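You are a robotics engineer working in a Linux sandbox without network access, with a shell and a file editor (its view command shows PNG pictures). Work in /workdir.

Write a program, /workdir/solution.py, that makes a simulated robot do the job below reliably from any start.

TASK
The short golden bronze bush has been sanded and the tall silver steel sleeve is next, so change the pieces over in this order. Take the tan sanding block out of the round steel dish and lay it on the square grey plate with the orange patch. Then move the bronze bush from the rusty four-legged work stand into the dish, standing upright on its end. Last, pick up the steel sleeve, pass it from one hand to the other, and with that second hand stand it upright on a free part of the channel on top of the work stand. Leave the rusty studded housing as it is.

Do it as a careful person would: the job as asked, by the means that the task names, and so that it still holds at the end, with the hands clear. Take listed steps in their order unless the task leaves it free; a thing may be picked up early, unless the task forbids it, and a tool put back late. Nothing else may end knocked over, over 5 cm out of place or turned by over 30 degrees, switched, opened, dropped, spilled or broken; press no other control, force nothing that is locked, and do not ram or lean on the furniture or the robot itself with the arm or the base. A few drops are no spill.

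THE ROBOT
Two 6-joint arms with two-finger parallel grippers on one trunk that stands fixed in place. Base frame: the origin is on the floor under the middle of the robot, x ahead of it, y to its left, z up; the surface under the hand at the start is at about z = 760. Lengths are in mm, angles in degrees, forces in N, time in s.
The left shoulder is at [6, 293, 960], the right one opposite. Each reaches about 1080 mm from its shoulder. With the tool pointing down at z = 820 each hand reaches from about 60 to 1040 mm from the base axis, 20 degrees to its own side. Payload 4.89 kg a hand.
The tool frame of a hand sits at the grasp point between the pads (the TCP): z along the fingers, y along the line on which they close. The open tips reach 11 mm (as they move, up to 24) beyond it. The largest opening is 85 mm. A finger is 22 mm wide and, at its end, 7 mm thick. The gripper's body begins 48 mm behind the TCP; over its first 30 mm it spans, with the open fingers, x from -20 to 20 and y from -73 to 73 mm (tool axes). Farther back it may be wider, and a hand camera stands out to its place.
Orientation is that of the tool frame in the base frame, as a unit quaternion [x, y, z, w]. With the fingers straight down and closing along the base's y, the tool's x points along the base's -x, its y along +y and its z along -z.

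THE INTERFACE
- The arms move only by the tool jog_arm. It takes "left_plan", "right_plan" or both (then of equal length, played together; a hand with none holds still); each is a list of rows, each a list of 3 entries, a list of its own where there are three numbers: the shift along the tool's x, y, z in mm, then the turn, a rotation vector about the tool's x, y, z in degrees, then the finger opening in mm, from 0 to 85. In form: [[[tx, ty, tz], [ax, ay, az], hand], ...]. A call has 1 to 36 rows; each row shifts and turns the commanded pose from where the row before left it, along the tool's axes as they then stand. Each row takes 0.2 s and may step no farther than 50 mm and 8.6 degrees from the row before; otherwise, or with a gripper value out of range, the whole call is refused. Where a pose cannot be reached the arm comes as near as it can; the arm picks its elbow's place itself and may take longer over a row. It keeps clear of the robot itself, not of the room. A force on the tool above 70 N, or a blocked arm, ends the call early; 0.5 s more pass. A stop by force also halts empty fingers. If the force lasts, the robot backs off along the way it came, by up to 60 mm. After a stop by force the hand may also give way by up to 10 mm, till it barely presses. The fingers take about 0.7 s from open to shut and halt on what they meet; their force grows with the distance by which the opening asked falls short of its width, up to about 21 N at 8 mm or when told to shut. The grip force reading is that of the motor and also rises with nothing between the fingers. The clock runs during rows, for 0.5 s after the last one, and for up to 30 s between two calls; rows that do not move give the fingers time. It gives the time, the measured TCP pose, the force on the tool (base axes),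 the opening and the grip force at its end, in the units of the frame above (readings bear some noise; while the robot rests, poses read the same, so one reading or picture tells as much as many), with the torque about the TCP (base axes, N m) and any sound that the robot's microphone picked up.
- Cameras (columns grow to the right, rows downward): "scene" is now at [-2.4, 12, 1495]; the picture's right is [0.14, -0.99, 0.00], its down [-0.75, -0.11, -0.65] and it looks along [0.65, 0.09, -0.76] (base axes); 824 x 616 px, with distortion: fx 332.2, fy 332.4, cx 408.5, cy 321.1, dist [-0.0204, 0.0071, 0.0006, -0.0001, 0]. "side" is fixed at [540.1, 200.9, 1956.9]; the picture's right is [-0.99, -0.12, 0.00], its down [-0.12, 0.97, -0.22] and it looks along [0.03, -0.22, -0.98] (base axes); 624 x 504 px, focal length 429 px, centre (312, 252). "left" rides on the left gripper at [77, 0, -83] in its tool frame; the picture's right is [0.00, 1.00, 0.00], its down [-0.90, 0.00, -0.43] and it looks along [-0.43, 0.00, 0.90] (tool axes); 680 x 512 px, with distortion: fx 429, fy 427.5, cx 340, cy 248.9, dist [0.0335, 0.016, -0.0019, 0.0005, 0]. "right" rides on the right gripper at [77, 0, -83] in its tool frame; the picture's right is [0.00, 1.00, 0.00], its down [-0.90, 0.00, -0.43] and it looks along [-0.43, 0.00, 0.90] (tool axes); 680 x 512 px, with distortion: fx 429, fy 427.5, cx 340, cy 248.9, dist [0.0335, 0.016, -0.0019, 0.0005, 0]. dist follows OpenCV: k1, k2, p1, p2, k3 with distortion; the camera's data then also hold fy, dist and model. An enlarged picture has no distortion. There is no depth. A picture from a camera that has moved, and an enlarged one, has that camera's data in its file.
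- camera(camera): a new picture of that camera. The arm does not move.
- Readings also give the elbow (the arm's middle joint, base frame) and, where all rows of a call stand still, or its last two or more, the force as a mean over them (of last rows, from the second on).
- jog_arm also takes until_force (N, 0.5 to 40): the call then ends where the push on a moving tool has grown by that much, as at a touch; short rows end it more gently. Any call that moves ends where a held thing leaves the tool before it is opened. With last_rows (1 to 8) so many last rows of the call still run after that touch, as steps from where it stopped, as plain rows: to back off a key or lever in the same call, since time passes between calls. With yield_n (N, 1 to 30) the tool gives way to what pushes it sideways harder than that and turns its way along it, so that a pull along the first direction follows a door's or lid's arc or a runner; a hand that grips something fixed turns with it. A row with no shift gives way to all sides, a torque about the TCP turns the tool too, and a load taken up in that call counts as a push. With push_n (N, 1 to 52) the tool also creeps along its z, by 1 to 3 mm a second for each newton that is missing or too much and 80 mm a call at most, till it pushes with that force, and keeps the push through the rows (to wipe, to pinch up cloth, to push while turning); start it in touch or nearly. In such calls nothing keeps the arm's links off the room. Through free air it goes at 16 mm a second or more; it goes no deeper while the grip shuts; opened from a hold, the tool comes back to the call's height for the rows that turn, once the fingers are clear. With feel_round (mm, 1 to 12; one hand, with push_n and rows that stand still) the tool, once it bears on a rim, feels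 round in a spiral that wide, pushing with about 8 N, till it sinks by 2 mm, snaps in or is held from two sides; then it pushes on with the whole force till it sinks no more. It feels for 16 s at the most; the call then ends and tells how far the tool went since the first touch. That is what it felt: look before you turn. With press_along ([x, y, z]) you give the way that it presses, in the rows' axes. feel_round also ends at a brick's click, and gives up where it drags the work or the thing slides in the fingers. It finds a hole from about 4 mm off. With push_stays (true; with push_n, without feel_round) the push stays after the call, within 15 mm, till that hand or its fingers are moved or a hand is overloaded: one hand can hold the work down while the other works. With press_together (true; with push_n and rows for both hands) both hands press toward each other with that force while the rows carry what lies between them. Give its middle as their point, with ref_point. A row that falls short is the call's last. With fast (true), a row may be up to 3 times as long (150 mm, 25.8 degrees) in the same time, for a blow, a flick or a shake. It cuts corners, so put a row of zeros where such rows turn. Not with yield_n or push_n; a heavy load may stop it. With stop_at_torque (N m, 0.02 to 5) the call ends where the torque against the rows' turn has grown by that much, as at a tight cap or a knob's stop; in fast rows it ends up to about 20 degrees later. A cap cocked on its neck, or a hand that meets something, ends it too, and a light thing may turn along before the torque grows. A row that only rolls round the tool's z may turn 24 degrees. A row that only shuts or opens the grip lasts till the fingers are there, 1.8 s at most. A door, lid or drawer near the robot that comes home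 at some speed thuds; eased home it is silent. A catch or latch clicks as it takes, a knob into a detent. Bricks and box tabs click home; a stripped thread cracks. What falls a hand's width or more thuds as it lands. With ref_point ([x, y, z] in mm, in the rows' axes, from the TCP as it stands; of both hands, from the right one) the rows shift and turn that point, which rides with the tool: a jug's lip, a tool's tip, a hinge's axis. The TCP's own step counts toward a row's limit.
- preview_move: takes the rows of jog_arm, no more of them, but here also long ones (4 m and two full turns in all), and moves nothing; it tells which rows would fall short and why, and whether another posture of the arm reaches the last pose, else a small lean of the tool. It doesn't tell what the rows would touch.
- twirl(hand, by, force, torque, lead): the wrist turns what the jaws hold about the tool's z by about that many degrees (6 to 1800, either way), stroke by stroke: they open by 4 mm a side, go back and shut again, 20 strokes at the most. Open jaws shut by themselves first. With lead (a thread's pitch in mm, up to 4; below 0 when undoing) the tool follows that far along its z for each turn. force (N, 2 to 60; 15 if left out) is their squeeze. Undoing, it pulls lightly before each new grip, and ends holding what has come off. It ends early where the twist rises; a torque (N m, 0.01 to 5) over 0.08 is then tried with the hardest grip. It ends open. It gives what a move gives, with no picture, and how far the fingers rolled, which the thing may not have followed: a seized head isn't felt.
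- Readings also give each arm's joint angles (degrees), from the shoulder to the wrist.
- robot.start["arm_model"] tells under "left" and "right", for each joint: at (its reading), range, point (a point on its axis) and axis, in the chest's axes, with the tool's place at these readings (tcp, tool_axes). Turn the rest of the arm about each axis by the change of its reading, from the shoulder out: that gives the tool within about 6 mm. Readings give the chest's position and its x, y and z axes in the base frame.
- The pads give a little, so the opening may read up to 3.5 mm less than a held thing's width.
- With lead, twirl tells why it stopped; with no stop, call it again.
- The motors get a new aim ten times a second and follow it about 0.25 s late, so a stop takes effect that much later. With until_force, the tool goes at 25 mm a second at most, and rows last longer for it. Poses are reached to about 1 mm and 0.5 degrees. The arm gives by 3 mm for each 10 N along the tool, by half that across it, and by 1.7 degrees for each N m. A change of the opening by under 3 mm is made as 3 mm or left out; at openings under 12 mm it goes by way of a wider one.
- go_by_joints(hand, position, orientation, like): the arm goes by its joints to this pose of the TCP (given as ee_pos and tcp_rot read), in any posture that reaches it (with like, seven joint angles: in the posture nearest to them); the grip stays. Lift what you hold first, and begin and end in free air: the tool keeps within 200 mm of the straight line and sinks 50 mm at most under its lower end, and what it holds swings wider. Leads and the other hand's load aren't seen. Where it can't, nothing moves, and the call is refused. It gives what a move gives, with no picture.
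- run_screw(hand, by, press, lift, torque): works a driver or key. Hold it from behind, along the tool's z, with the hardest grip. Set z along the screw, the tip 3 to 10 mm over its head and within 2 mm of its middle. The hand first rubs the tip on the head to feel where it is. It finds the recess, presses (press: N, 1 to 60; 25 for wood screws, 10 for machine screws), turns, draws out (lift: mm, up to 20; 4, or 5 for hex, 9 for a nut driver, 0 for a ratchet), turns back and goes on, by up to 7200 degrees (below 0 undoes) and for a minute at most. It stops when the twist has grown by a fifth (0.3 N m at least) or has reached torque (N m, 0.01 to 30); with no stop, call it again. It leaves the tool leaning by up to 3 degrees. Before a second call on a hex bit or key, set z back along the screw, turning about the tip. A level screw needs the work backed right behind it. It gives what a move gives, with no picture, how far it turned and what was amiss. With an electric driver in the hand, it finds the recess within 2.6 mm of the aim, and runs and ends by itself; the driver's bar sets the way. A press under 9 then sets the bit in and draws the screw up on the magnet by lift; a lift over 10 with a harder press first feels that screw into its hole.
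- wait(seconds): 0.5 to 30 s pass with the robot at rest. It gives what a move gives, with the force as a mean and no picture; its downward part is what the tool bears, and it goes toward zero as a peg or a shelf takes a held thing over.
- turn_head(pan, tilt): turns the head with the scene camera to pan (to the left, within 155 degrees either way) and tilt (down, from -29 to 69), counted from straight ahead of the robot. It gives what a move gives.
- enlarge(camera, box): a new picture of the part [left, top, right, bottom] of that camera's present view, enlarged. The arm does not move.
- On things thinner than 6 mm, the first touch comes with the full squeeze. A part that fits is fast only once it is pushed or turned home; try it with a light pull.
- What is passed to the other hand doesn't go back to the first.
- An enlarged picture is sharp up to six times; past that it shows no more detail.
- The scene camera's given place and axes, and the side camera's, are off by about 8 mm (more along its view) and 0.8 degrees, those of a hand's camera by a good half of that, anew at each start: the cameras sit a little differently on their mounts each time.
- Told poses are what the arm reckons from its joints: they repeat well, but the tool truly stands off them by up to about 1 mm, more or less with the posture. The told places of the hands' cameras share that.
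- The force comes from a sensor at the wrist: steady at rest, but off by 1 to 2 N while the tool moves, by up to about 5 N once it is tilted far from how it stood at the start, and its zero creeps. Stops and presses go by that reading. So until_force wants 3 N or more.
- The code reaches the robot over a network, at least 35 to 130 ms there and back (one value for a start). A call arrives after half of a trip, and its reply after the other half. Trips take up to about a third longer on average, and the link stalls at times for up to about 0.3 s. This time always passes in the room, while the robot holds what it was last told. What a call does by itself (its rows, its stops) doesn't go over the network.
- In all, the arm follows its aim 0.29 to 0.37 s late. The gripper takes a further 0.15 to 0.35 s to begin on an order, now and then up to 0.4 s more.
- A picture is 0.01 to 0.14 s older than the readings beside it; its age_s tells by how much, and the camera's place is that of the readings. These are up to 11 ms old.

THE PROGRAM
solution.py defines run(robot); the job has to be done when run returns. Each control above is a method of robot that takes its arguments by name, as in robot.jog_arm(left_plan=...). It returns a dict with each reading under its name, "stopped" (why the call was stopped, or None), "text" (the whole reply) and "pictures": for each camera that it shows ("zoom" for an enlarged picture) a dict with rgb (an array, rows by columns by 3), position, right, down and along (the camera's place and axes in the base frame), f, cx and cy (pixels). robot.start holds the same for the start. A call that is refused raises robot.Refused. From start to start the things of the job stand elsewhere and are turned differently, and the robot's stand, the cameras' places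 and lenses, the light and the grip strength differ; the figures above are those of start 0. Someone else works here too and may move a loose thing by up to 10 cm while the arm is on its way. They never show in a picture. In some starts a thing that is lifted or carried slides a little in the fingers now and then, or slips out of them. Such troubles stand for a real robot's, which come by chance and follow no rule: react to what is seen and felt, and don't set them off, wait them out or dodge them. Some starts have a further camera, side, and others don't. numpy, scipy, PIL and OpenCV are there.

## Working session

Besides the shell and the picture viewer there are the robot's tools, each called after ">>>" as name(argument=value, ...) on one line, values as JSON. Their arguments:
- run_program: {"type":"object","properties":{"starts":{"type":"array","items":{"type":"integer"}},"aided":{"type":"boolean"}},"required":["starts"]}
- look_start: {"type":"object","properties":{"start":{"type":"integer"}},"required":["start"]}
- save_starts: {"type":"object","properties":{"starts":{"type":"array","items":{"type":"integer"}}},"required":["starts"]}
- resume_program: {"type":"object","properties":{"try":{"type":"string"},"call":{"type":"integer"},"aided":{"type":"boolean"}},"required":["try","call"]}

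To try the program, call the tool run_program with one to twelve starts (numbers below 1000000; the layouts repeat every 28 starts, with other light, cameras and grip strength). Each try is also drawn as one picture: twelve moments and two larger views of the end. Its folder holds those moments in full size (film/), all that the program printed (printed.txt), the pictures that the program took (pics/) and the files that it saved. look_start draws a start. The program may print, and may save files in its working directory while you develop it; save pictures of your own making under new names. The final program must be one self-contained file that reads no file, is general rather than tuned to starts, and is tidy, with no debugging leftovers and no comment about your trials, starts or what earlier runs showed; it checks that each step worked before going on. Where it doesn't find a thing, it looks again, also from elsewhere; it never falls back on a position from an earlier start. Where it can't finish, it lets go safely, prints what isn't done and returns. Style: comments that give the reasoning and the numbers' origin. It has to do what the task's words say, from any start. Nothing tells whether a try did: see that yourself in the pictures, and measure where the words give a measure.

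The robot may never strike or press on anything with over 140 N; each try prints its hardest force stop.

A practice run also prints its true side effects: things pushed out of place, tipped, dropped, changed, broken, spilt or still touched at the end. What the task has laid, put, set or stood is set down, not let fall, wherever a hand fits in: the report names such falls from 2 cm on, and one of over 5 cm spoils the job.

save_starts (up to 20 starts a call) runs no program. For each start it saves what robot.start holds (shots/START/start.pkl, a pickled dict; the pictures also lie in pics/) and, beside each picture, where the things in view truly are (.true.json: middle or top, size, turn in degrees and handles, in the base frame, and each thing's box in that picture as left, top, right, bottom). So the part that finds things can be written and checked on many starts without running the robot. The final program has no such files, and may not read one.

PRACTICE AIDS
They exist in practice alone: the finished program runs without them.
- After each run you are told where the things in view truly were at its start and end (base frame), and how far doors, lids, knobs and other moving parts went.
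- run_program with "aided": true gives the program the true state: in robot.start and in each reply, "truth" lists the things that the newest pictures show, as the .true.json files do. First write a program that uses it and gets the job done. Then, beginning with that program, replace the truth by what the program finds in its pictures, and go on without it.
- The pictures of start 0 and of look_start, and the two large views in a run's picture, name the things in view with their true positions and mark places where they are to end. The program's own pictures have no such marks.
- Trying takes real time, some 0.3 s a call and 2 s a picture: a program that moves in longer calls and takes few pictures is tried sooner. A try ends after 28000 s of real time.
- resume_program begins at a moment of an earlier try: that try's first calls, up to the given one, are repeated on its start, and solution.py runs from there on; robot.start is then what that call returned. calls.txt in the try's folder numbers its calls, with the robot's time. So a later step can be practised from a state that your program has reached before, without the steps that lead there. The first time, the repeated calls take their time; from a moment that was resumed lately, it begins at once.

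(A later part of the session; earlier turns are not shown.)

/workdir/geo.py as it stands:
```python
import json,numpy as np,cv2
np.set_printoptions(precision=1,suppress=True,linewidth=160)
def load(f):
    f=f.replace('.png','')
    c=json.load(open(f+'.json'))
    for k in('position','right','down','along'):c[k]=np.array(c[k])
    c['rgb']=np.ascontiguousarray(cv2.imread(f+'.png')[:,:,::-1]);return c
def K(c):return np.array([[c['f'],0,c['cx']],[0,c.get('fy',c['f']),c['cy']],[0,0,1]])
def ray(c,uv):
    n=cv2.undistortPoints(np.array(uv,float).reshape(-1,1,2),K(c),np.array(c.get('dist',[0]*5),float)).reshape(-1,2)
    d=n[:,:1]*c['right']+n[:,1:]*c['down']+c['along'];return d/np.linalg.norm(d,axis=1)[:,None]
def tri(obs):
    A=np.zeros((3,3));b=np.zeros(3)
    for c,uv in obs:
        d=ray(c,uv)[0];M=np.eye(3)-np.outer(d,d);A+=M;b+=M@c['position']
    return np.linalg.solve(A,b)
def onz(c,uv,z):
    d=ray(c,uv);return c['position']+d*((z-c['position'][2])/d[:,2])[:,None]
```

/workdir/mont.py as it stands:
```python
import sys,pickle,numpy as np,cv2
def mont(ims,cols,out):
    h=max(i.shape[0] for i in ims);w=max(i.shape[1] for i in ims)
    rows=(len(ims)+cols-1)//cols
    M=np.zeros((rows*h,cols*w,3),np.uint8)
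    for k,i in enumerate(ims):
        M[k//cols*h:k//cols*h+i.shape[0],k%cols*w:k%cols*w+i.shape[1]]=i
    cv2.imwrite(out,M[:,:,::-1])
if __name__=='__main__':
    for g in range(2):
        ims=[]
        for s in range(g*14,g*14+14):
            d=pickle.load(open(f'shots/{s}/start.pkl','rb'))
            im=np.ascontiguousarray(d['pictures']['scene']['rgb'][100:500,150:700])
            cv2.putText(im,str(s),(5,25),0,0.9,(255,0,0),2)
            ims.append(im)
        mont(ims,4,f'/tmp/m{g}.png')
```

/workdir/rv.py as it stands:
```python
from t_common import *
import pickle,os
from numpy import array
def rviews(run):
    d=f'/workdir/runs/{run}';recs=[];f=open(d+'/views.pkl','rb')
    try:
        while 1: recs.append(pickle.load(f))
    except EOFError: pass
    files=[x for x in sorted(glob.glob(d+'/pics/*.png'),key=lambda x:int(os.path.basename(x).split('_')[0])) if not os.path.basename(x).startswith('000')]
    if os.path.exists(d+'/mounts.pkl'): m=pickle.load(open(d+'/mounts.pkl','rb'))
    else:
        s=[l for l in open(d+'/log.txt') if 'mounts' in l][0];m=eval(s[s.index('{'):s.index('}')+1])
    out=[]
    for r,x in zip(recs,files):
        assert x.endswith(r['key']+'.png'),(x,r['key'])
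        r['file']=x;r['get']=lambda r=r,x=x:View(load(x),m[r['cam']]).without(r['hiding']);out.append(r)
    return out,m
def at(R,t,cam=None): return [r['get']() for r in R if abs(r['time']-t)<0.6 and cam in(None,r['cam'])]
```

```bash
cd /workdir && sed -n 1000,1300p solution.py
```

```text
    def view(self, camera, reply, key):
        self.readings.update(reply)
        arms = np.vstack([arm.body() for arm in self.arms])
        return View(reply["pictures"][key], self.mounts[camera]).without(arms)

    def hand_view(self, arm):
        return self.view(arm.name, self.robot.camera(camera=arm.name), arm.name)

    def head_view(self, centre, reach):
        """The head's picture, enlarged to `reach` mm round a point."""
        pixel, depth = self.overview.project(np.array(centre, float))
        size = np.array(self.overview.free.shape[::-1])
        half = size / size[1] * np.clip(reach * self.overview.matrix[0, 0] / depth, size[1] / 12, size[1] / 2)
        middle = np.clip(pixel, half, size - half)
        box = [int(round(edge)) for edge in np.r_[middle - half, middle + half]]
        return self.view("scene", self.robot.enlarge(camera="scene", box=box), "zoom")

    def bench_views(self):
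        return [self.head_view((650, y, BENCH + 90), 360) for y in (230, -190)]

    def survey_views(self):
        """Views of the whole bench from each hand, with the camera's name."""
        for arm in self.arms:
            self.make_way(but=arm)
            for pose in SURVEY:
                self.travel(arm, np.array(pose, float) * (1, arm.side, 1, arm.side, 1))
                yield arm.name, self.hand_view(arm)
        self.make_way()

    def close_views(self, point, count=3):
        """Views of a point from 300 mm off: steep, and 35 degrees apart where there is room."""
        poses = poses_at(point, CAMERA_AT + 300 * CAMERA_AIM, range(-180, 180, 15), range(-25, 45, 10))
        aims = tool_axes(poses) @ CAMERA_AIM
        rays = np.insert(point - np.linspace(45, 260, 20)[:, None] * aims[:, None], 3, 0, axis=2)
        hidden = self.room.gaps(rays, without=STEPS).min(-1) < 8
        costs = {arm: crowding(self.room.gaps(arm.balls(poses, gripper_balls(WIDEST, WIDEST))) - 30)
                 + strain(arm, poses) + 40 * hidden + 0.3 * poses[:, 4] + 0.03 * np.abs(poses[:, 3])
                 for arm in self.arms}
        arm = min(costs, key=lambda arm: np.sort(costs[arm])[:10].mean())
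        self.make_way(but=arm)
        cost, views = costs[arm], []
        while len(views) < count and cost.min() < BARRED:
            self.travel(arm, poses[cost.argmin()])
            views.append(self.hand_view(arm))
            apart = np.degrees(np.arccos(np.clip(aims @ aims[cost.argmin()], -1, 1)))
            cost = cost + 3 * np.maximum(35 - apart, 0) + BARRED * (apart < 8)
        return views

    def footings(self, shape, around):
        """Middles of 140 mm tiles on which a thing may rest: everywhere, or just round a point."""
        floor = {STAND: CHANNEL_FLOOR, PLATE: PLATE_TOP, DISH: DISH_FLOOR}.get(shape, BENCH)
        tiles = [(x, y, floor) for x in np.arange(400, 1150, 140) for y in np.arange(-560, 600, 140)]
        if around is not None:
            tiles = [(*around[:2], floor)]
        if shape in STEPS:
            # The block is too long for the dish's floor and sits 4 mm up its wall.
            borne = [self.things[support].centre + 4 * UP * (shape is BLOCK and support is DISH)
                     for support in (DISH, PLATE) if support in self.things]
            if shape is not BLOCK:  # which never comes near the stand
                borne += [self.things[STAND].placed(shift) for shift in square(140, 140)]
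            tiles += [tile for tile in borne if around is None or np.linalg.norm((tile - around)[:2]) < 130]
        return np.array(tiles, float)

    def guesses(self, views, shape, around=None):
        """The likeliest places of a thing, the best first. Odd attitudes, which are many, are
        tried only while no plainer one convinces, and the oddest only round a point."""
        grain = 7 if shape is STAND else 4 if shape is BUSH else 5
        spots, missed, found = self.footings(shape, around), self.missed.get(shape, ()), []
        for tier in range(2 if around is None else 3):
            seeds = [Thing(shape, spot, axes) for axes in attitudes(shape, tier) for spot in spots]
            if shape in STEPS:
                seeds = [seed.resting(seed.centre) for seed in seeds]
            hits = search(views if shape in STEPS else views[:3], seeds, square(70, grain), grain, keep=8)
            for hit in (self.settled(views, hit) for hit in hits):
                hit.score -= 0.1 * sum(np.linalg.norm(hit.centre - spot) < 25 for spot in missed)
                found.append(hit)
            found = [hit for hit in found if shape not in STEPS or self.room.admits(hit)]
            if any(hit.score > SURE + 0.12 for hit in found):
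                break
        return sorted(found, key=lambda hit: -hit.score)

    def settled(self, views, thing, grains=(3.0, 1.0)):
        """Refines a place as far as the views allow. One side tells where a thing rests and which
        way it points; only views from two sides tell its height and its lean."""
        round_one = thing.shape is DISH or isinstance(thing.shape, Tube) and thing.lean() < UPRIGHT
        plain = fit(views, thing, spins=() if round_one else [UP], grains=grains)
        sides = [unit(view.position - thing.centre) for view in views if plain.in_sight([view]) > 0.5]
        two_sides = any(a @ b < 0.92 for a in sides for b in sides)  # 23 degrees apart
        if thing.shape not in STEPS or plain.score < 0.2 or not two_sides:
            return plain
        free = fit(views, plain, np.eye(3), plain.axes.T[:3 if thing.shape is BLOCK else 2], (4.0, 2.0, 1.0))
        # The levels that things rest on are at least 14 mm apart.
        slight = abs(free.lean() - plain.lean()) < UPRIGHT and abs(free.centre[2] - plain.centre[2]) < 7
        level = min(plain.lean(), 90 - plain.lean()) < 1
        better = free.score >= plain.score + 0.02 and free.foot() >= BENCH - 4
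        return free if better and not (slight and level) else plain

    def tracked(self, views, thing, rivals=100):
        """The thing, if the views show it about where it is thought to be. One that was moved along
        itself still fits there in part, so no place up to `rivals` away may fit clearly better."""
        near, far = (self.settled(views, search(views, [thing], square(reach, grain), grain)[0], (grain, 0.8))
                     for reach, grain in ((10, 2), (rivals, 4)))
        fitting = [hit for hit in (near, far) if np.linalg.norm(hit.centre - thing.centre) < 15
                   and hit.score > max(FAIR, far.score - 0.1)]
        return fitting[0] if fitting else None

    def looks_for(self, last, views):
        """Ever more thorough looks for a thing: views, the point to search round, and the score
        that makes a guess worth a closer look."""
        yield views, None, SURE + 0.1 if len(views) < 3 else FAIR
        if last:
            yield self.close_views(last.centre), last.centre, FAIR
        yield self.bench_views() + [view for _, view in self.survey_views()], None, 0.15

    def confirmed(self, guess, views):
        """What three close views show round a guess, scored no better than all views bear out."""
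        self.things[guess.shape] = guess  # the hand keeps off it while it looks
        close = self.close_views(guess.centre)
        del self.things[guess.shape]
        hits = [hit for hit in self.guesses(close, guess.shape, guess.centre) if hit.in_sight(close) > 2.3]
        for hit in hits:
            hit.score = min(hit.score, hit.scores(close + views, 2.0)[0] + 0.05)
        return hits

    def find(self, shape, views, last):
        """Finds a thing. In one or two views, other edges can pass for it; so it counts as found
        only when it fits three views, taken from close by if need be."""
        for views, around, least in self.looks_for(last, views):
            guesses = [guess for guess in self.guesses(views, shape, around) if guess.score > least]
            if last:  # of guesses that fit about as well, the nearer is the likelier
                guesses.sort(key=lambda hit: np.linalg.norm(hit.centre - last.centre) / 3000 - hit.score)
            hits = []
            for k, guess in enumerate(guesses[:5]):
                if all(np.linalg.norm(guess.centre - other.centre) > 40 for other in guesses[:k]):
                    clear = guess.score > SURE + 0.08 and guess.in_sight(views) > 2.5
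                    hits += [guess] if clear else self.confirmed(guess, views)
                    if any(hit.score > SURE for hit in hits):
                        return max(hits, key=lambda hit: hit.score)
        if any(hit.score > FAIR for hit in hits):  # half hidden, it seems; the hand checks on its way
            return max(hits, key=lambda hit: hit.score)
        self.set_down.discard(shape)
        raise Stuck(f"the {shape.name} is nowhere to be seen")

    def locate(self, shape, views):
        """Finds a thing and notes its place. If that fails, the hands keep off its last place."""
        last = thing = self.things.pop(shape, None)
        try:
            thing = self.find(shape, views, last)
        finally:
            self.things.pop(shape, None)
            if thing:
                self.things[shape] = thing.succeeding(last) if last and isinstance(shape, Tube) else thing

    def relocate(self, shape, views):
        self.locate(shape, views)
        if shape is STAND:
            self.survey_stand()
        self.make_way()

    def survey(self):
        """Calibrates the cameras, finds the things and maps the clutter."""
        self.readings.update(self.robot.turn_head(pan=0, tilt=45))  # it stays so, as calibrated
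        self.make_way()
        self.overview = self.view("scene", self.robot.camera(camera="scene"), "scene")
        named = [("scene", view) for view in self.bench_views()] + list(self.survey_views())
        cameras, views = [name for name, _ in named], [view for _, view in named]
        self.mounts, agreeing = calibrate(views, cameras)
        if agreeing < 100:  # ample for 18 unknowns, and more than chance gives
            raise Stuck("the cameras' views of the bench don't agree")
        self.room.map_bench(views)
        for shape in (STAND, DISH, PLATE, SLEEVE):
            self.locate(shape, views)
        block = self.guesses(views, BLOCK, self.things[DISH].centre)
        if block and block[0].score > SURE:
            self.things[BLOCK] = block[0]
        else:
            self.locate(BLOCK, views)
        self.room.map_clutter()
        self.locate(BUSH, self.survey_stand())
        self.surveyed = True

    def survey_stand(self):
        """The gaps in the channel are a finger wide, so it is measured from close by."""
        for count in (2, 4):
            stand = self.things[STAND]
            views = self.close_views(stand.placed(np.array([0, 20, 40.0])), count)
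            views.append(self.head_view(stand.centre, 200))
            stand = self.things[STAND] = fit(views, stand, spins=[UP])
            seeds = [Thing(HOUSING, stand.placed(np.array([k * HOUSING_OFF, 0, HOUSING_TOP])),
                           stand.axes @ turned(0, k * HOUSING_LEAN)) for k in (-1, 1)]
            along = stand.axes[:, 1]
            shifts = np.outer(range(-CHANNEL_END, CHANNEL_END, 3), along)
            housing = fit(views, search(views, seeds, shifts, 3)[0], np.eye(3), [along])
            if stand.score > SURE and housing.score > FAIR:
                self.things[HOUSING] = housing
                return views
        raise Stuck("the channel and the housing can't be made out")

    def take_stock(self):
        """With both hands out of the way, checks every loose thing and finds what has gone."""
        views = self.bench_views()
        for shape in (STAND, DISH, PLATE, BLOCK, BUSH, SLEEVE):
            thing = self.things[shape]
            seen = (self.tracked(views, thing)
                    or self.tracked([self.head_view(thing.centre, shape.bound + 70)], thing)
                    or self.tracked(self.close_views(thing.centre), thing))  # if hidden from the head
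            self.make_way()
            if not seen or np.linalg.norm(seen.centre - thing.centre) > 9:  # less may be the head's error
                self.relocate(shape, views)

    # Moving

    def travel(self, arm, goal):
        own = gripper_balls(arm.width(), arm.width())
        if arm.follow(self.room.route(arm, arm.pose(), goal, own)):
            raise Setback(f"the {arm.name} arm met something on its way")

    def carry(self, arm, goal, cruise):
        """Takes a load along. While the sleeve is low, it may slide down to the bench and still be
        between the pads. So there the hand goes slowly and stops when the weight comes off it,
        rather than drag the sleeve over."""
        arm.go(raised(arm.pose(), 18), 5)  # takes up the weight first
        shape, own = arm.load.shape, np.vstack([gripper_balls(arm.width(), arm.width()), arm.load.balls()])
        route = self.room.route(arm, arm.pose(), goal, own, arm.load, cruise)
        low = BENCH + 90 + arm.pose()[2] - arm.held().foot() if shape is SLEEVE else 0
        for guarded, poses in itertools.groupby(route, lambda pose: pose[2] < low):
            if arm.follow(list(poses), **({"until_force": 6} if guarded else {})):
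                self.check_load(arm)
                held = arm.held()
                if held.lean() < 10 and held.foot() < BENCH + 8:  # it stands up to a lean of 13
                    self.release(arm, Place(None, np.r_[held.centre[:2], BENCH], 0))
                raise Setback(f"the {shape.name} slid in the fingers or touched something")

    def park(self, arm):
        goal = np.array(PARKED[arm.name], float)
        if np.abs(arm.pose() - goal).max() > 5:
            self.travel(arm, goal)
        if arm.opening != WIDEST:
            arm.fingers(WIDEST)

    def make_way(self, but=None):
        """Parks the empty hands, first the one that is farther out."""
        for arm in sorted(self.arms, key=lambda arm: arm.side * arm.pose()[1]):
            if arm is not but and not arm.load:
                self.park(arm)

    def grasp(self, grip):
        """Comes to a thing in short guarded stages, sees after each that it is still there, and
        closes on it. No stage is long enough to push the sleeve over, should it have been moved."""
        arm, shape = grip.arm, grip.load.shape
        self.travel(arm, backed(grip.pose, RUN_UP))
        if arm.opening != grip.opening:
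            arm.fingers(grip.opening)
        pose = grip.pose
        try:
            for stage in (RUN_UP, 80, 52, 26, 0):
                if stage < RUN_UP and arm.go(backed(pose, stage), 5, until_force=6):
                    raise Setback(f"the {arm.name} hand touched something on its way to the {shape.name}")
                # From closer than 50 mm a thing overfills the picture, which then only tells
                # whether it is midway between the fingers. What the other hand holds can't be far.
                thing, loose = self.things[shape], not any(other.load for other in self.arms)
                seen = self.tracked([self.hand_view(arm)], thing, 100 if loose and stage > 50 else 8)
                across, play = tool_axes(pose)[:, 1], 2 + (grip.opening - grip.width) / 4
                if not seen or stage < 50 and abs((seen.centre - thing.centre) @ across) > play:
                    self.missed.setdefault(shape, []).append(thing.centre)
                    raise Setback(f"the {shape.name} isn't where it was")
                if any(other.emptied() for other in self.arms):
                    raise Setback(f"the {shape.name} slipped before it was handed over")
                if stage > 50:
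                    self.things[shape], spin = seen, seen.axes @ thing.axes.T
                    aim = pose_of(seen.centre + spin @ (pose[:3] - thing.centre), spin @ tool_axes(pose))
                    if abs(wrapped(aim[3] - grip.pose[3])) > 12:
                        raise Setback(f"the {shape.name} is turned another way than it seemed")
                    pose = aim
            arm.fingers(0)
            if not grip.width - 4 < arm.width() < grip.width + 6:  # the pads give by up to 3.5 mm
                raise Setback(f"the {arm.name} hand got no proper hold of the {shape.name}")
        except Setback:
            self.room.failed.append(pose)
            arm.fingers(grip.opening)
            arm.go(backed(pose, RUN_UP), 10)
            raise
        del self.things[shape]
        arm.load, arm.load_width = grip.load, arm.width()
        self.grips[arm] = grip._replace(pose=pose)
        self.set_down.discard(shape)
        self.missed.pop(shape, None)
        self.setbacks = 0
        if grip.hoist:
            arm.go(raised(pose, grip.hoist), 8)
            self.check_load(arm)

    def check_load(self, arm):
        """Measures how the load now sits: it may have slid down or swung between the pads.
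        Returns the views, with the load left out of them."""
        held, (position, axes) = arm.held(), arm.frame()
        views = [self.hand_view(arm), self.head_view(held.centre, 190)]
        swings = Rotation.from_rotvec(np.outer(range(-32, 33, 4), axes[:, 1]), degrees=True).as_matrix()
        seeds = [Thing(held.shape, position + swing @ (held.centre - position), swing @ held.axes)
                 for swing in swings]
```

```bash
cd /workdir && sed -n 1300,1545p solution.py; ls runs/038_start169 runs/038_start164; cat runs/038_start169/printed.txt
```

```text
                 for swing in swings]
        shifts = np.array([on * np.cross(axes[:, 1], UP) - down * UP for on in range(-12, 13, 3)
                           for down in range(-9, 80 if held.shape is SLEEVE else 25, 3)])
        shifts = shifts[held.foot() + shifts[:, 2] > min(BENCH, held.foot()) - 6]  # the bench stops it
        near, far = (fit(views, start, axes.T[[0, 2]], [axes[:, 1]])
                     for start in (held, search(views, seeds, shifts, 3)[0]))
        seen = far if far.score > near.score + 0.08 else near  # a reflection can pass for a tube's end
        if seen.score > max(SURE, held.scores(views, 2.0)[0] + 0.05):
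            arm.hold(seen)
            self.grips[arm] = self.grips[arm]._replace(load=arm.load)
        return [view.without(arm.held().balls()) for view in views]

    def place_for(self, shape):
        if shape is BLOCK:
            return Place(PLATE, self.things[PLATE].centre, 28)
        if shape is BUSH:
            return Place(DISH, self.things[DISH].centre, 45)  # 16 mm over the dish's rim
        stand = self.things[STAND]
        housing = stand.local(self.things[HOUSING].centre)[1]
        side = -np.copysign(1, housing)  # half way from the housing's flank to the farther end
        return Place(STAND, stand.placed(np.array([0, (housing + side * (55 + CHANNEL_END)) / 2, 0])), 40)

    def plan(self, thing, grips, final=True):
        """The cheapest of these grips, and the place to take the thing to with it: its own, if
        `final`, or else the open bench, where it can be gripped anew."""
        spare = self.room.spare_place(thing)
        detour = 1000 if thing.shape in self.set_down else 50  # not twice running
        places = [(0, self.place_for(thing.shape))] * final + [(detour, spare)]
        places += [(detour + 100, spare._replace(lean=90))] * (thing.shape is not BLOCK)
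        least, best = BARRED, None
        for surcharge, place in places:
            for grip in sorted(grips, key=lambda grip: grip.cost):
                if grip.cost + surcharge >= least:
                    break
                cost = grip.cost + surcharge + self.room.setting(grip, place)[0]
                if cost < least:
                    least, best = cost, (grip, place)
        if not best:
            raise Setback(f"no hand has room to take the {thing.shape.name} and set it down")
        return best

    def put(self, arm, place):
        """Carries the load to its place, checks both, and lowers it until it touches."""
        shape = arm.load.shape
        pose = self.room.setting(self.grips[arm], place)[1]
        self.carry(arm, raised(pose, place.hover), min(place.spot[2], PLATE_TOP) + place.hover)
        for height in (10, 0):
            views = self.check_load(arm)
            support = place.support and self.tracked(views, self.things[place.support])
            if place.support and not support:
                self.seek_support(arm, place.support, views)
                raise Setback(f"the {place.support.name} isn't where it was")
            if place.support in (DISH, PLATE):
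                place = place._replace(spot=support.centre)
            pose = self.room.poses_for(self.grips[arm], place, [pose[3]])[0]
            if height:
                arm.go(np.r_[pose[:2], max(arm.pose()[2], pose[2] + height), pose[3:]], 8)
                if arm.go(raised(pose, height), 5, until_force=4):
                    break
        if not arm.go(raised(pose, -12), 2, until_force=4) or not self.rests(arm, place.spot[2]):
            self.room.failed.append(pose)
            arm.go(raised(arm.pose(), 30), 6)
            raise Setback(f"the {shape.name} didn't come to rest at the right height")
        self.release(arm, place)

    def rests(self, arm, level):
        """Whether a load that has touched something has its foot at that level. A touch that comes
        early is in order if the pictures show that the load has slid down to there meanwhile."""
        held = arm.held()
        if held.foot() < level + 12:
            return True
        views = [self.hand_view(arm), self.head_view(held.centre, 190)]
        slid = held.resting(np.r_[held.centre[:2], level])
        return slid.scores(views, 3.0)[0] > max(held.scores(views, 3.0)[0], FAIR / 2)

    def seek_support(self, arm, shape, views):
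        """Notes the new place of a plate or dish that these views plainly show near by. Otherwise
        the load is set aside, so that both hands are free for a search."""
        near = [hit for hit in self.guesses(views, shape) if hit.score > SURE + 0.1
                and np.linalg.norm(hit.centre - self.things[shape].centre) < 130]
        if near and shape is not STAND:
            self.things[shape] = near[0]
        else:
            self.put_away(arm, final=False)

    def release(self, arm, place):
        """Opens the hand on a load that rests in its place, and draws back."""
        thing, grip = arm.held(), self.grips.pop(arm)
        flat = turned(bearing(thing.axes[:, 2 if place.lean else 0]), place.lean)
        spot = np.r_[thing.centre[:2], place.spot[2]]
        self.things[thing.shape] = Thing(thing.shape, spot, flat).resting(spot)
        self.set_down.add(thing.shape)
        arm.load = None
        arm.fingers(grip.opening)
        arm.go(backed(arm.pose(), 25), 5)
        arm.go(backed(arm.pose(), RUN_UP - 25), 15)

    def put_away(self, arm, final=True):
        self.put(arm, self.plan(arm.held(), [self.grips[arm]], final)[1])

    def fetch(self, shape, arms, height, tilt, final=True):
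        """Picks a thing up and takes it to its place or, failing that, into the open. `arms` tells
        which hands may do it, and the surcharge for each."""
        thing = self.things[shape]
        grips = [grip._replace(cost=grip.cost + surcharge) for arm, surcharge in arms.items()
                 for grip in self.room.grips(arm, thing, height, tilt)]
        try:
            grip, _ = self.plan(thing, grips, final)
        except Setback:  # it may have been misjudged
            self.missed.setdefault(shape, []).append(thing.centre)
            self.relocate(shape, self.close_views(thing.centre))
            raise
        self.grasp(grip)
        self.put_away(grip.arm, final)

    def hand_over(self):
        """The right hand picks the sleeve up and gives it to the left, which reaches the channel."""
        giver, taker = self.right, self.left
        if giver.load:
            grip = self.grips[giver]
        else:
            sleeve = self.things[SLEEVE]
            grips = self.room.grips(giver, sleeve, GIVER_HEIGHT, GIVER_TILT)
            grip = min((grip for grip in grips if sleeve.lean() < UPRIGHT and 35 <= grip.pose[4] <= 55),
                       key=lambda grip: grip.cost + 0.1 * abs(wrapped(grip.pose[3] - 70)), default=None)
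            if not grip:  # it lies, or is hemmed in: first stand it up in the open
                return self.fetch(SLEEVE, {giver: 0, taker: 60}, GIVER_HEIGHT, GIVER_TILT, final=False)
        pose = self.room.meeting(grip, taker, TAKER_TILT, TAKER_DROP, self.place_for(SLEEVE).spot)
        if not giver.load:
            self.grasp(grip)
        self.carry(giver, pose, GIVER_CRUISE)
        self.check_load(giver)
        sleeve = self.things[SLEEVE] = giver.held()
        try:
            height = giver.frame()[0][2] - TAKER_DROP - sleeve.centre[2]
            grips = self.room.grips(taker, sleeve, height, TAKER_TILT)
            grip = next((grip for grip in grips if sleeve.lean() < UPRIGHT and grip.pose[4] >= 60), None)
            if grip:
                self.grasp(grip)
        finally:
            self.things.pop(SLEEVE, None)
        if not grip:  # it sits badly in the right hand, which has to take it anew
            return self.put_away(giver, final=False)
        giver.load, self.passed = None, True
        giver.fingers(WIDEST)
        giver.go(backed(giver.pose(), RUN_UP), 15)
        self.park(giver)
        self.check_load(taker)
        self.put_away(taker)

    def give_up_load(self, arm):
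        """Rises clear of a load that has slipped or can't be carried on, and notes it as lying
        straight below. Whatever is still between the fingers first goes down to a touch."""
        thing, arm.load = arm.held(), None
        self.room.failed.append(self.grips.pop(arm).pose)
        below = np.arange(max(thing.foot(), BENCH), BENCH - 10, -5.0)
        column = np.c_[np.tile(thing.centre[:2], (len(below), 1)), below, np.zeros(len(below))]
        floor = max(below[np.argmax(self.room.gaps(column[:, None]).min(-1) < 4)], BENCH)
        self.things[thing.shape] = thing.resting(np.r_[thing.centre[:2], floor])
        if arm.width() > 2:
            arm.go(raised(arm.pose(), floor - thing.foot() - 5), 5, until_force=4)
            arm.fingers(min(arm.width() + 25, WIDEST))
        arm.go(raised(backed(arm.pose(), 40), 60), 10, until_force=10)

    # The order of work

    def done(self, shape):
        """Whether a thing was set down by hand and now stands or lies flat, well within its place."""
        if shape not in self.set_down or shape not in self.things or shape is SLEEVE and not self.passed:
            return False
        thing, place = self.things[shape], self.place_for(shape)
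        off = thing.resting(place.spot).centre - thing.centre
        return thing.lean() < UPRIGHT and abs(off[2]) < 7 and np.hypot(*off[:2]) < 28

    def advance(self):
        """Sees how things stand and does the first step that isn't done; False if there is none."""
        for arm in self.arms:
            if arm.emptied():
                shape = arm.load.shape
                self.give_up_load(arm)
                self.make_way()
                self.relocate(shape, self.bench_views())
        self.make_way()
        holder = next((arm for arm in self.arms if arm.load), None)
        if holder:
            self.check_load(holder)
            if self.setbacks > 2:  # a fresh start, with both hands free to look
                self.put_away(holder, final=False)
                return True
            shape = holder.load.shape
        else:
            self.take_stock()
            shape = next((shape for shape in STEPS if not self.done(shape)), None)
        if shape is SLEEVE and not self.passed and holder is not self.left:
            self.hand_over()
        elif holder:
            self.put_away(holder, final=shape is not SLEEVE or self.passed)
        elif shape is SLEEVE:  # what was passed doesn't go back
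            self.fetch(SLEEVE, {self.left: 0}, TAKER_HEIGHT, TAKER_TILT)
        elif shape is BUSH:
            self.fetch(BUSH, dict.fromkeys(self.arms, 0), BUSH_HEIGHT, BUSH_TILT)
        elif shape is BLOCK:
            self.fetch(BLOCK, dict.fromkeys(self.arms, 0), 0, BLOCK_TILT)
        return shape is not None

    def work(self):
        for _ in range(30):
            try:
                if not self.surveyed:
                    self.survey()
                if not self.advance():
                    return
            except Setback as setback:
                print(f"Trying again: {setback}.")
                self.setbacks += 1
                if self.setbacks > 7:
                    break
                self.readings.update(self.robot.wait(seconds=3))  # what has fallen comes to rest
        raise Stuck("too many tries went wrong")

    def leave(self):
        """Sets down on the open bench whatever a hand still holds, and takes both hands clear."""
        for arm in self.arms:
            for last_try in (False, False, True):
                try:
                    if arm.emptied() or arm.load and last_try:
                        self.give_up_load(arm)
                    if arm.load:
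                        self.put_away(arm, final=False)
                    self.park(arm)
                    break
                except (Setback, Stuck, self.robot.Refused) as why:
                    print(f"The {arm.name} hand isn't clear yet: {why}.")


def run(robot):
    job = Job(robot)
    try:
        job.work()
        print("Done: the block is on the plate, the bush in the dish and the sleeve on the channel.")
    except (Stuck, Setback, robot.Refused) as why:
        print(f"Can't finish: {why}.")
        for shape, step in STEPS.items():
            if not job.done(shape):
                print(f"Not done: {step}.")
    job.leave()
runs/038_start164:
calls.txt
film
film.png
pics
printed.txt
solution.py

runs/038_start169:
calls.txt
film
film.png
pics
printed.txt
solution.py
Trying again: what was held has slipped out of the fingers.
Trying again: what was held has slipped out of the fingers.
Can't finish: the bronze bush is nowhere to be seen.
Not done: stand the bronze bush in the dish.
Not done: pass the steel sleeve from hand to hand and stand it on the channel.
```

View /workdir/runs/038_start169/film.png

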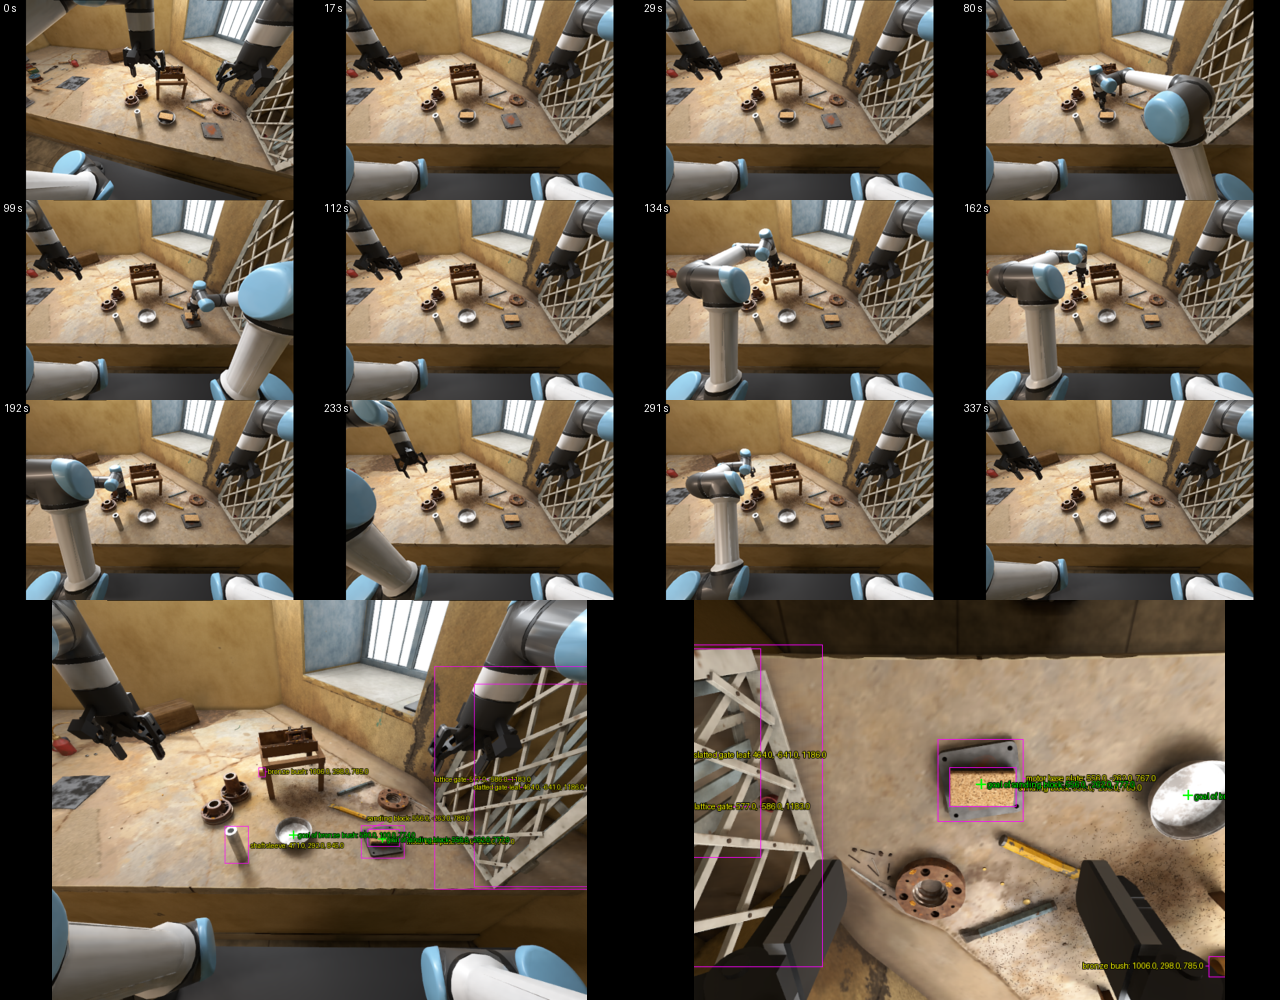

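```bash
cd /workdir && ls runs/038_start164/film && cat e15.py && cat e14.py && cat e12.py && cat e16.py e17.py
```

```text
00_0s.png
01_18s.png
02_31s.png
03_80s.png
04_104s.png
05_116s.png
06_138s.png
07_158s.png
08_185s.png
09_224s.png
10_251s.png
11_283s.png
from e12 import *
from rp import mkroom
fs,V,m,n=setup('034_start148')
def get(*ns): return [pic([f for f in fs if os.path.basename(f).startswith(f'{n:03d}')][0],m) for n in ns]
room=Room([]); room.map_bench(V)
for sh,c,yaw in [(STAND,(951,90,965),15),(DISH,(580,50,774),0),(PLATE,(432,-148,774),165),(SLEEVE,(468,45,845),0)]: room.things[sh]=Thing(sh,c,turned(yaw))
room.things[BLOCK]=Thing(BLOCK,(580,50,793),turned(90)); room.map_clutter()
room.things[BLOCK]=Thing(BLOCK,(432,-151,789),turned(100))
W=get(31,33,34); stand=room.things[STAND]
seeds=[Thing(HOUSING,stand.placed(np.array([k*HOUSING_OFF,0,HOUSING_TOP])),stand.axes@turned(0,k*HOUSING_LEAN)) for k in (-1,1)]
along=stand.axes[:,1]; h=fit(W,search(W,seeds,np.outer(range(-127,127,3),along),3)[0],np.eye(3),[along]); room.things[HOUSING]=h; print('housing',t_(h),stand.local(h.centre))
j=Job.__new__(Job); j.room=room; j.things=room.things; j.missed={}
def pen(t): 
    b=t.balls(); return {k.name.split()[-1]:round(float((o.distance(b[:,:3])-b[:,3]).min()),1) for k,o in room.things.items() if (o.distance(b[:,:3])-b[:,3]).min()<5}
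H=get(103,104)
if __name__=='__main__':
    gs=j.guesses(H,BUSH)
    for g in gs[:6]: print('head',t_(g),stand.local(g.centre),pen(g))
    ims=[]
    for sel in ((108,110,112),(116,118,120),(139,141,143),(146,148,150),(176,178,180)):
        C=get(*sel); 
        A=np.array([np.eye(3)-np.outer(v.axes[:,2],v.axes[:,2]) for v in C]) if hasattr(C[0],'axes') else None
        p=np.linalg.solve(A.sum(0),sum(a@v.position for a,v in zip(A,C)))
        hits=j.guesses(C,BUSH,p)
        print(sel,p)
        for g in hits[:3]: print('   ',t_(g),f'vis{g.in_sight(C):.1f} all{g.scores(C+H,2.0)[0]:.2f}',stand.local(g.centre),pen(g))
        if hits: ims+=[draw(v,hits[:1],crop=(hits[0].centre,90),size=300) for v in C]
    mont(ims,6,'o.png')
from rp import *
import time
run='030_start125'
base=[(STAND,(901,140,965),15),(DISH,(580,60,774),0),(PLATE,(510,-329,774),62),(SLEEVE,(404,348,845),0),(BLOCK,(510,-335,789),90)]
def go(loc):
    room,arms,setp=mkroom(run,base,{})
    st=room.things[STAND]; room.things[HOUSING]=Thing(HOUSING,st.placed(np.array([17,-40,73.])),st.axes@turned(0,25))
    thing=room.things[BUSH]=Thing(BUSH,st.placed(np.array([*loc,25.])),np.eye(3))
    j=Job.__new__(Job); j.room=room; j.things=room.things; j.set_down=set()
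    t=time.process_time()
    grips=[g for a in arms for g in room.grips(a,thing,11,35)]; t1=time.process_time()
    try: g,p=j.plan(thing,grips,True)
    except Setback as e: print(loc,e); return
    c,pose=room.setting(g,p)
    shut=room.gaps(g.arm.balls(g.pose,gripper_balls(g.width,g.width)),without=[BUSH]).min()
    print(loc,len(grips),'->',g.arm.name,f'{g.cost:.0f}+{c:.0f}',np.round(g.pose),'open',g.opening,'w',g.width,p.support and p.support.name,f'shut gap {shut:.1f}',f'{t1-t:.1f}s')
for x in (-20.5,-16,-10,0,10,20,26):
    for y in (45,70,100): go((x,y))
from t_common import *
import os,pickle
def files(run): return [x for x in sorted(glob.glob(f'runs/{run}/pics/*.png'),key=lambda x:int(os.path.basename(x).split('_')[0])) if not os.path.basename(x).startswith('000')]
def t_(t): return f"{t.centre} lean{t.lean():.0f} yaw{bearing(t.axes[:,0]):.1f} s{t.score:.2f}"
def setup(run):
    fs=files(run); V=[pic(f) for f in fs[1:11]]
    m,n=calibrate(V,[v.cam for v in V]); 
    return fs,V,m,n
if __name__=='__main__':
    fs,V,m,n=setup('028_start116'); print(m,n)
    ims=[]
    for sel in (fs[11:14],fs[14:19]):
        W=[pic(f,m) for f in sel]
        stand=fit(W,Thing(STAND,(951,90,965),turned(15)),spins=[UP]); print(t_(stand))
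        along=stand.axes[:,1]; shifts=np.outer(range(-127,127,3),along)
        hs=[]
        for k in (-1,1):
            seed=Thing(HOUSING,stand.placed(np.array([k*HOUSING_OFF,0,HOUSING_TOP])),stand.axes@turned(0,k*HOUSING_LEAN))
            h=fit(W,search(W,[seed],shifts,3)[0],[along]); print(k,t_(h),stand.local(h.centre)); hs.append(h)
            f=fit(W,h,np.eye(3),h.axes.T[:2],(6,3,1)); print('  free',t_(f),stand.local(f.centre),f.axes[:,2]@stand.axes*100)
        h=max(hs,key=lambda h:h.score)
        ims+=[np.maximum(draw(v,[stand,h],crop=(h.centre,130),size=480),draw(v,[f],(255,0,0),crop=(h.centre,130),size=480)) for v in W]
    mont(ims,4,'o.png')
from e12 import *
fs,V,m,n=setup('035_start176')
def name(n): return [f for f in fs if os.path.basename(f).startswith(f'{n:03d}')][0]
def frame(f):
    p=load(f); A=np.array([p['right'],p['down'],p['along']]).T
    C=np.array([[0,1,0],[-.9027,0,-.4303],[-.4303,0,.9027]]).T
    R=A@C.T; return p['position']-R@[77,0,-83],R
ims=[]
for z in (207,212,220,224,231,236,271,275):
    fl=name(z-1); t,R=frame(fl); W=[pic(fl,m,w=40),pic(name(z),m)]
    B=gripper_balls(40,40); W[1]=W[1].without(np.c_[t+B[:,:3]@R.T,B[:,3]])
    seeds=[Thing(SLEEVE,t+8*R[:,2],Rotation.from_rotvec(a*R[:,1],degrees=True).as_matrix()) for a in range(-12,13,4)]
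    shifts=np.array([on*np.cross(R[:,1],UP)-d*UP for on in range(-12,13,3) for d in range(0,100,3)])
    s=fit(W,search(W,seeds,shifts,3)[0],R.T[[0,2]],[R[:,1]])
    print(z,'tcp',pose_of(t,R),t_(s),f'foot over floor {s.foot()-965:.1f}  top over tcp {s.centre[2]+85-t[2]:.1f}')
    if 212<=z<=236: ims+=[draw(v,[s],crop=(s.centre+40*UP,130),size=320) for v in W]
mont(ims,4,'o.png')
from rv import *
import re
for run in ('036_start1','036_start9'):
    R=rviews(run)[0]; lines=open(f'runs/{run}/log.txt').read().splitlines()
    def at(t): return [r['get']() for r in R if abs(r['time']-t)<0.3][-2:]
    for k,l in enumerate(lines):
        m=re.match(r'\[ *([\d.]+)\] check_load (\w+)\[([^\]]*)\] lean(\d+) yaw(-?\d+)',l)
        if not m or m[2]=='block': continue
        t=float(m[1]); c=np.array(m[3].split(),float); sh=BUSH if m[2]=='bush' else SLEEVE
        W=at(t); floor=774 if sh is BUSH else 965
        if len(W)<2 or c[2]-sh.end<floor-5: continue
        rests='force on the tool' in lines[k-1]
        if rests:
            low=Thing(sh,(*c[:2],floor+sh.end),np.eye(3))
            print(run,t,m[2],'RESTING: low %.2f'%low.scores(W,3.0)[0],'believed +14/20/40:',[round(float(low.shifted(d*UP).scores(W,3.0)[0]),2) for d in (14,20,40)])
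        else:
            h=Thing(sh,c,np.eye(3))
            print(run,t,m[2],'hanging: true %.2f'%h.scores(W,3.0)[0],'lower -14/20/40:',[round(float(h.shifted(-d*UP).scores(W,3.0)[0]),2) for d in (14,20,40)])
```

```bash
cd /workdir && cat rp.py t_common.py rv.py; cat runs/038_start169/calls.txt | cut -c1-200 | sed -n 1,260p | awk 'NR>55' | head -120; ls shots | head -50
```

```text
from rv import *
def mkroom(run, things, poses):
    rd={}
    def setp(n,p,w=85):
        p=np.array(p,float); rd[n+'_ee_pos']=p[:3]; rd[n+'_tcp_rot']=Rotation.from_matrix(tool_axes(p)).as_quat(); rd[n+'_gripper_width']=w
    for n,p in {**PARKED,**poses}.items(): setp(n,p)
    arms=[Arm(None,rd,n) for n in('left','right')]
    room=Room(arms); c,room.bare,room.fence=pickle.load(open(f'/workdir/runs/{run}/clutter.pkl','rb'))
    room.clutter=np.repeat(c.astype(np.float32),2,axis=2)
    for sh,c,yaw,*lean in things: room.things[sh]=Thing(sh,c,turned(yaw,*lean))
    return room,arms,setp
import glob,json,time,sys,re
import numpy as np,cv2
np.set_printoptions(precision=1,suppress=True,linewidth=170)
G={}
for f in sorted(glob.glob('/workdir/src/*.py')): exec(compile(open(f).read(),f,'exec'),G)
globals().update({k:v for k,v in G.items() if not k.startswith('__')})
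from geo import load
from mont import mont
import plan0
def own_balls(p,w=85):
    # the hand's own balls from the told camera pose
    A=np.array([p['right'],p['down'],p['along']]).T
    C=np.array([[0,1,0],[-.9027,0,-.4303],[-.4303,0,.9027]]).T
    R=A@C.T;t=p['position']-R@[77,0,-83]
    B=plan0.gripper_balls(w)[:-2];return np.c_[t+B[:,:3]@R.T,B[:,3]]
def pic(f,mounts={},w=85):
    p=load(f);cam=f.split('_')[-1].replace('.png','').replace('zoom','scene')
    v=View(p,mounts.get(cam,np.zeros(6))).without(own_balls(p,w) if cam in('left','right') else ());v.cam=cam;v.name=f;return v
def truth(s):
    th={}
    for f in glob.glob(f'/workdir/shots/{s%28}/pics/*.true.json'):
        for t in json.load(open(f))['things']: th[t['name'].split()[-1]]=dict(t,c=np.array(t.get('centre',t.get('top'))))
    return th
def draw(v,things,col=(0,255,0),crop=None,size=320):
    im=np.clip(np.exp(v.log)-12,0,255).astype(np.uint8);im[v.free==0]//=2;sc=1
    if crop is not None:
        (u,w),d=v.project(np.array(crop[0],float));h=crop[1]*v.matrix[0,0]/max(d,1);sc=size/2/h
        im=cv2.warpAffine(im,np.array([[sc,0,size/2-sc*u],[0,sc,size/2-sc*w]]),(size,size),flags=cv2.INTER_CUBIC);o=np.array([size/2-sc*u,size/2-sc*w])
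    else:o=0
    for t in things:
        q=t.shape.outline(t.local(v.position));p,s=t.placed(q[:,:3]),q[:,3:]@t.axes.T
        for a,b in zip(v.project(p-.3*s)[0]*sc+o,v.project(p+.3*s)[0]*sc+o):
            if np.abs([a,b]).max()<1e4: cv2.line(im,tuple((a*8).astype(int)),tuple((b*8).astype(int)),col,1,cv2.LINE_AA,3)
    return im
def tiles(x0,y0,x1,y1,z,r): return [(x,y,z) for x in np.arange(x0+r,x1+r,2*r) for y in np.arange(y0+r,y1+r,2*r)]
from t_common import *
import pickle,os
from numpy import array
def rviews(run):
    d=f'/workdir/runs/{run}';recs=[];f=open(d+'/views.pkl','rb')
    try:
        while 1: recs.append(pickle.load(f))
    except EOFError: pass
    files=[x for x in sorted(glob.glob(d+'/pics/*.png'),key=lambda x:int(os.path.basename(x).split('_')[0])) if not os.path.basename(x).startswith('000')]
    if os.path.exists(d+'/mounts.pkl'): m=pickle.load(open(d+'/mounts.pkl','rb'))
    else:
        s=[l for l in open(d+'/log.txt') if 'mounts' in l][0];m=eval(s[s.index('{'):s.index('}')+1])
    out=[]
    for r,x in zip(recs,files):
        assert x.endswith(r['key']+'.png'),(x,r['key'])
        r['file']=x;r['get']=lambda r=r,x=x:View(load(x),m[r['cam']]).without(r['hiding']);out.append(r)
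    return out,m
def at(R,t,cam=None): return [r['get']() for r in R if abs(r['time']-t)<0.6 and cam in(None,r['cam'])]
56 111.6 s jog_arm
57 111.7 s enlarge
58 111.8 s enlarge
59 117.9 s jog_arm
60 119.4 s jog_arm
61 119.5 s camera
62 121.7 s jog_arm
63 121.8 s camera
64 123.8 s jog_arm
65 123.9 s camera
66 125.9 s jog_arm
67 126.0 s camera
68 128.0 s jog_arm
69 128.1 s camera
70 130.5 s jog_arm
71 132.1 s jog_arm
72 134.2 s jog_arm
73 137.8 s wait
74 142.4 s jog_arm
75 145.7 s jog_arm
76 147.8 s jog_arm
77 147.9 s enlarge
78 148.0 s enlarge
79 161.9 s jog_arm
80 162.0 s camera
81 164.6 s jog_arm
82 164.6 s camera
83 167.2 s jog_arm
84 167.3 s camera
85 171.3 s jog_arm
86 171.3 s enlarge
87 171.4 s enlarge
88 177.5 s jog_arm
89 177.6 s camera
90 179.6 s jog_arm
91 179.7 s camera
92 181.7 s jog_arm
93 181.8 s camera
94 183.8 s jog_arm
95 183.9 s camera
96 185.9 s jog_arm
97 186.0 s camera
98 188.4 s jog_arm
99 190.0 s jog_arm
100 192.4 s jog_arm
101 196.0 s wait
102 200.7 s jog_arm
103 203.7 s jog_arm
104 205.8 s jog_arm
105 205.9 s enlarge
106 206.0 s enlarge
107 220.8 s jog_arm
108 220.9 s camera
109 223.2 s jog_arm
110 223.3 s camera
111 225.7 s jog_arm
112 225.7 s camera
113 229.9 s enlarge
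114 230.0 s enlarge
115 233.2 s jog_arm
116 233.3 s camera
117 235.5 s jog_arm
118 235.6 s camera
119 237.8 s jog_arm
120 237.8 s camera
121 240.0 s jog_arm
122 240.1 s camera
123 243.5 s jog_arm
124 246.2 s jog_arm
125 246.3 s camera
126 249.2 s jog_arm
127 249.2 s camera
128 251.5 s jog_arm
129 251.6 s camera
130 253.7 s jog_arm
131 253.8 s camera
132 257.0 s jog_arm
133 290.9 s jog_arm
134 291.0 s camera
135 293.1 s jog_arm
136 293.1 s camera
137 298.7 s jog_arm
138 298.8 s camera
139 310.8 s jog_arm
140 312.5 s jog_arm
141 312.6 s camera
142 320.9 s jog_arm
143 322.8 s jog_arm
144 322.9 s camera
145 329.6 s jog_arm
146 329.7 s camera
147 336.8 s jog_arm
0
1
10
11
12
13
14
15
16
17
18
19
2
20
21
22
23
24
25
26
27
3
4
5
6
7
8
9
```

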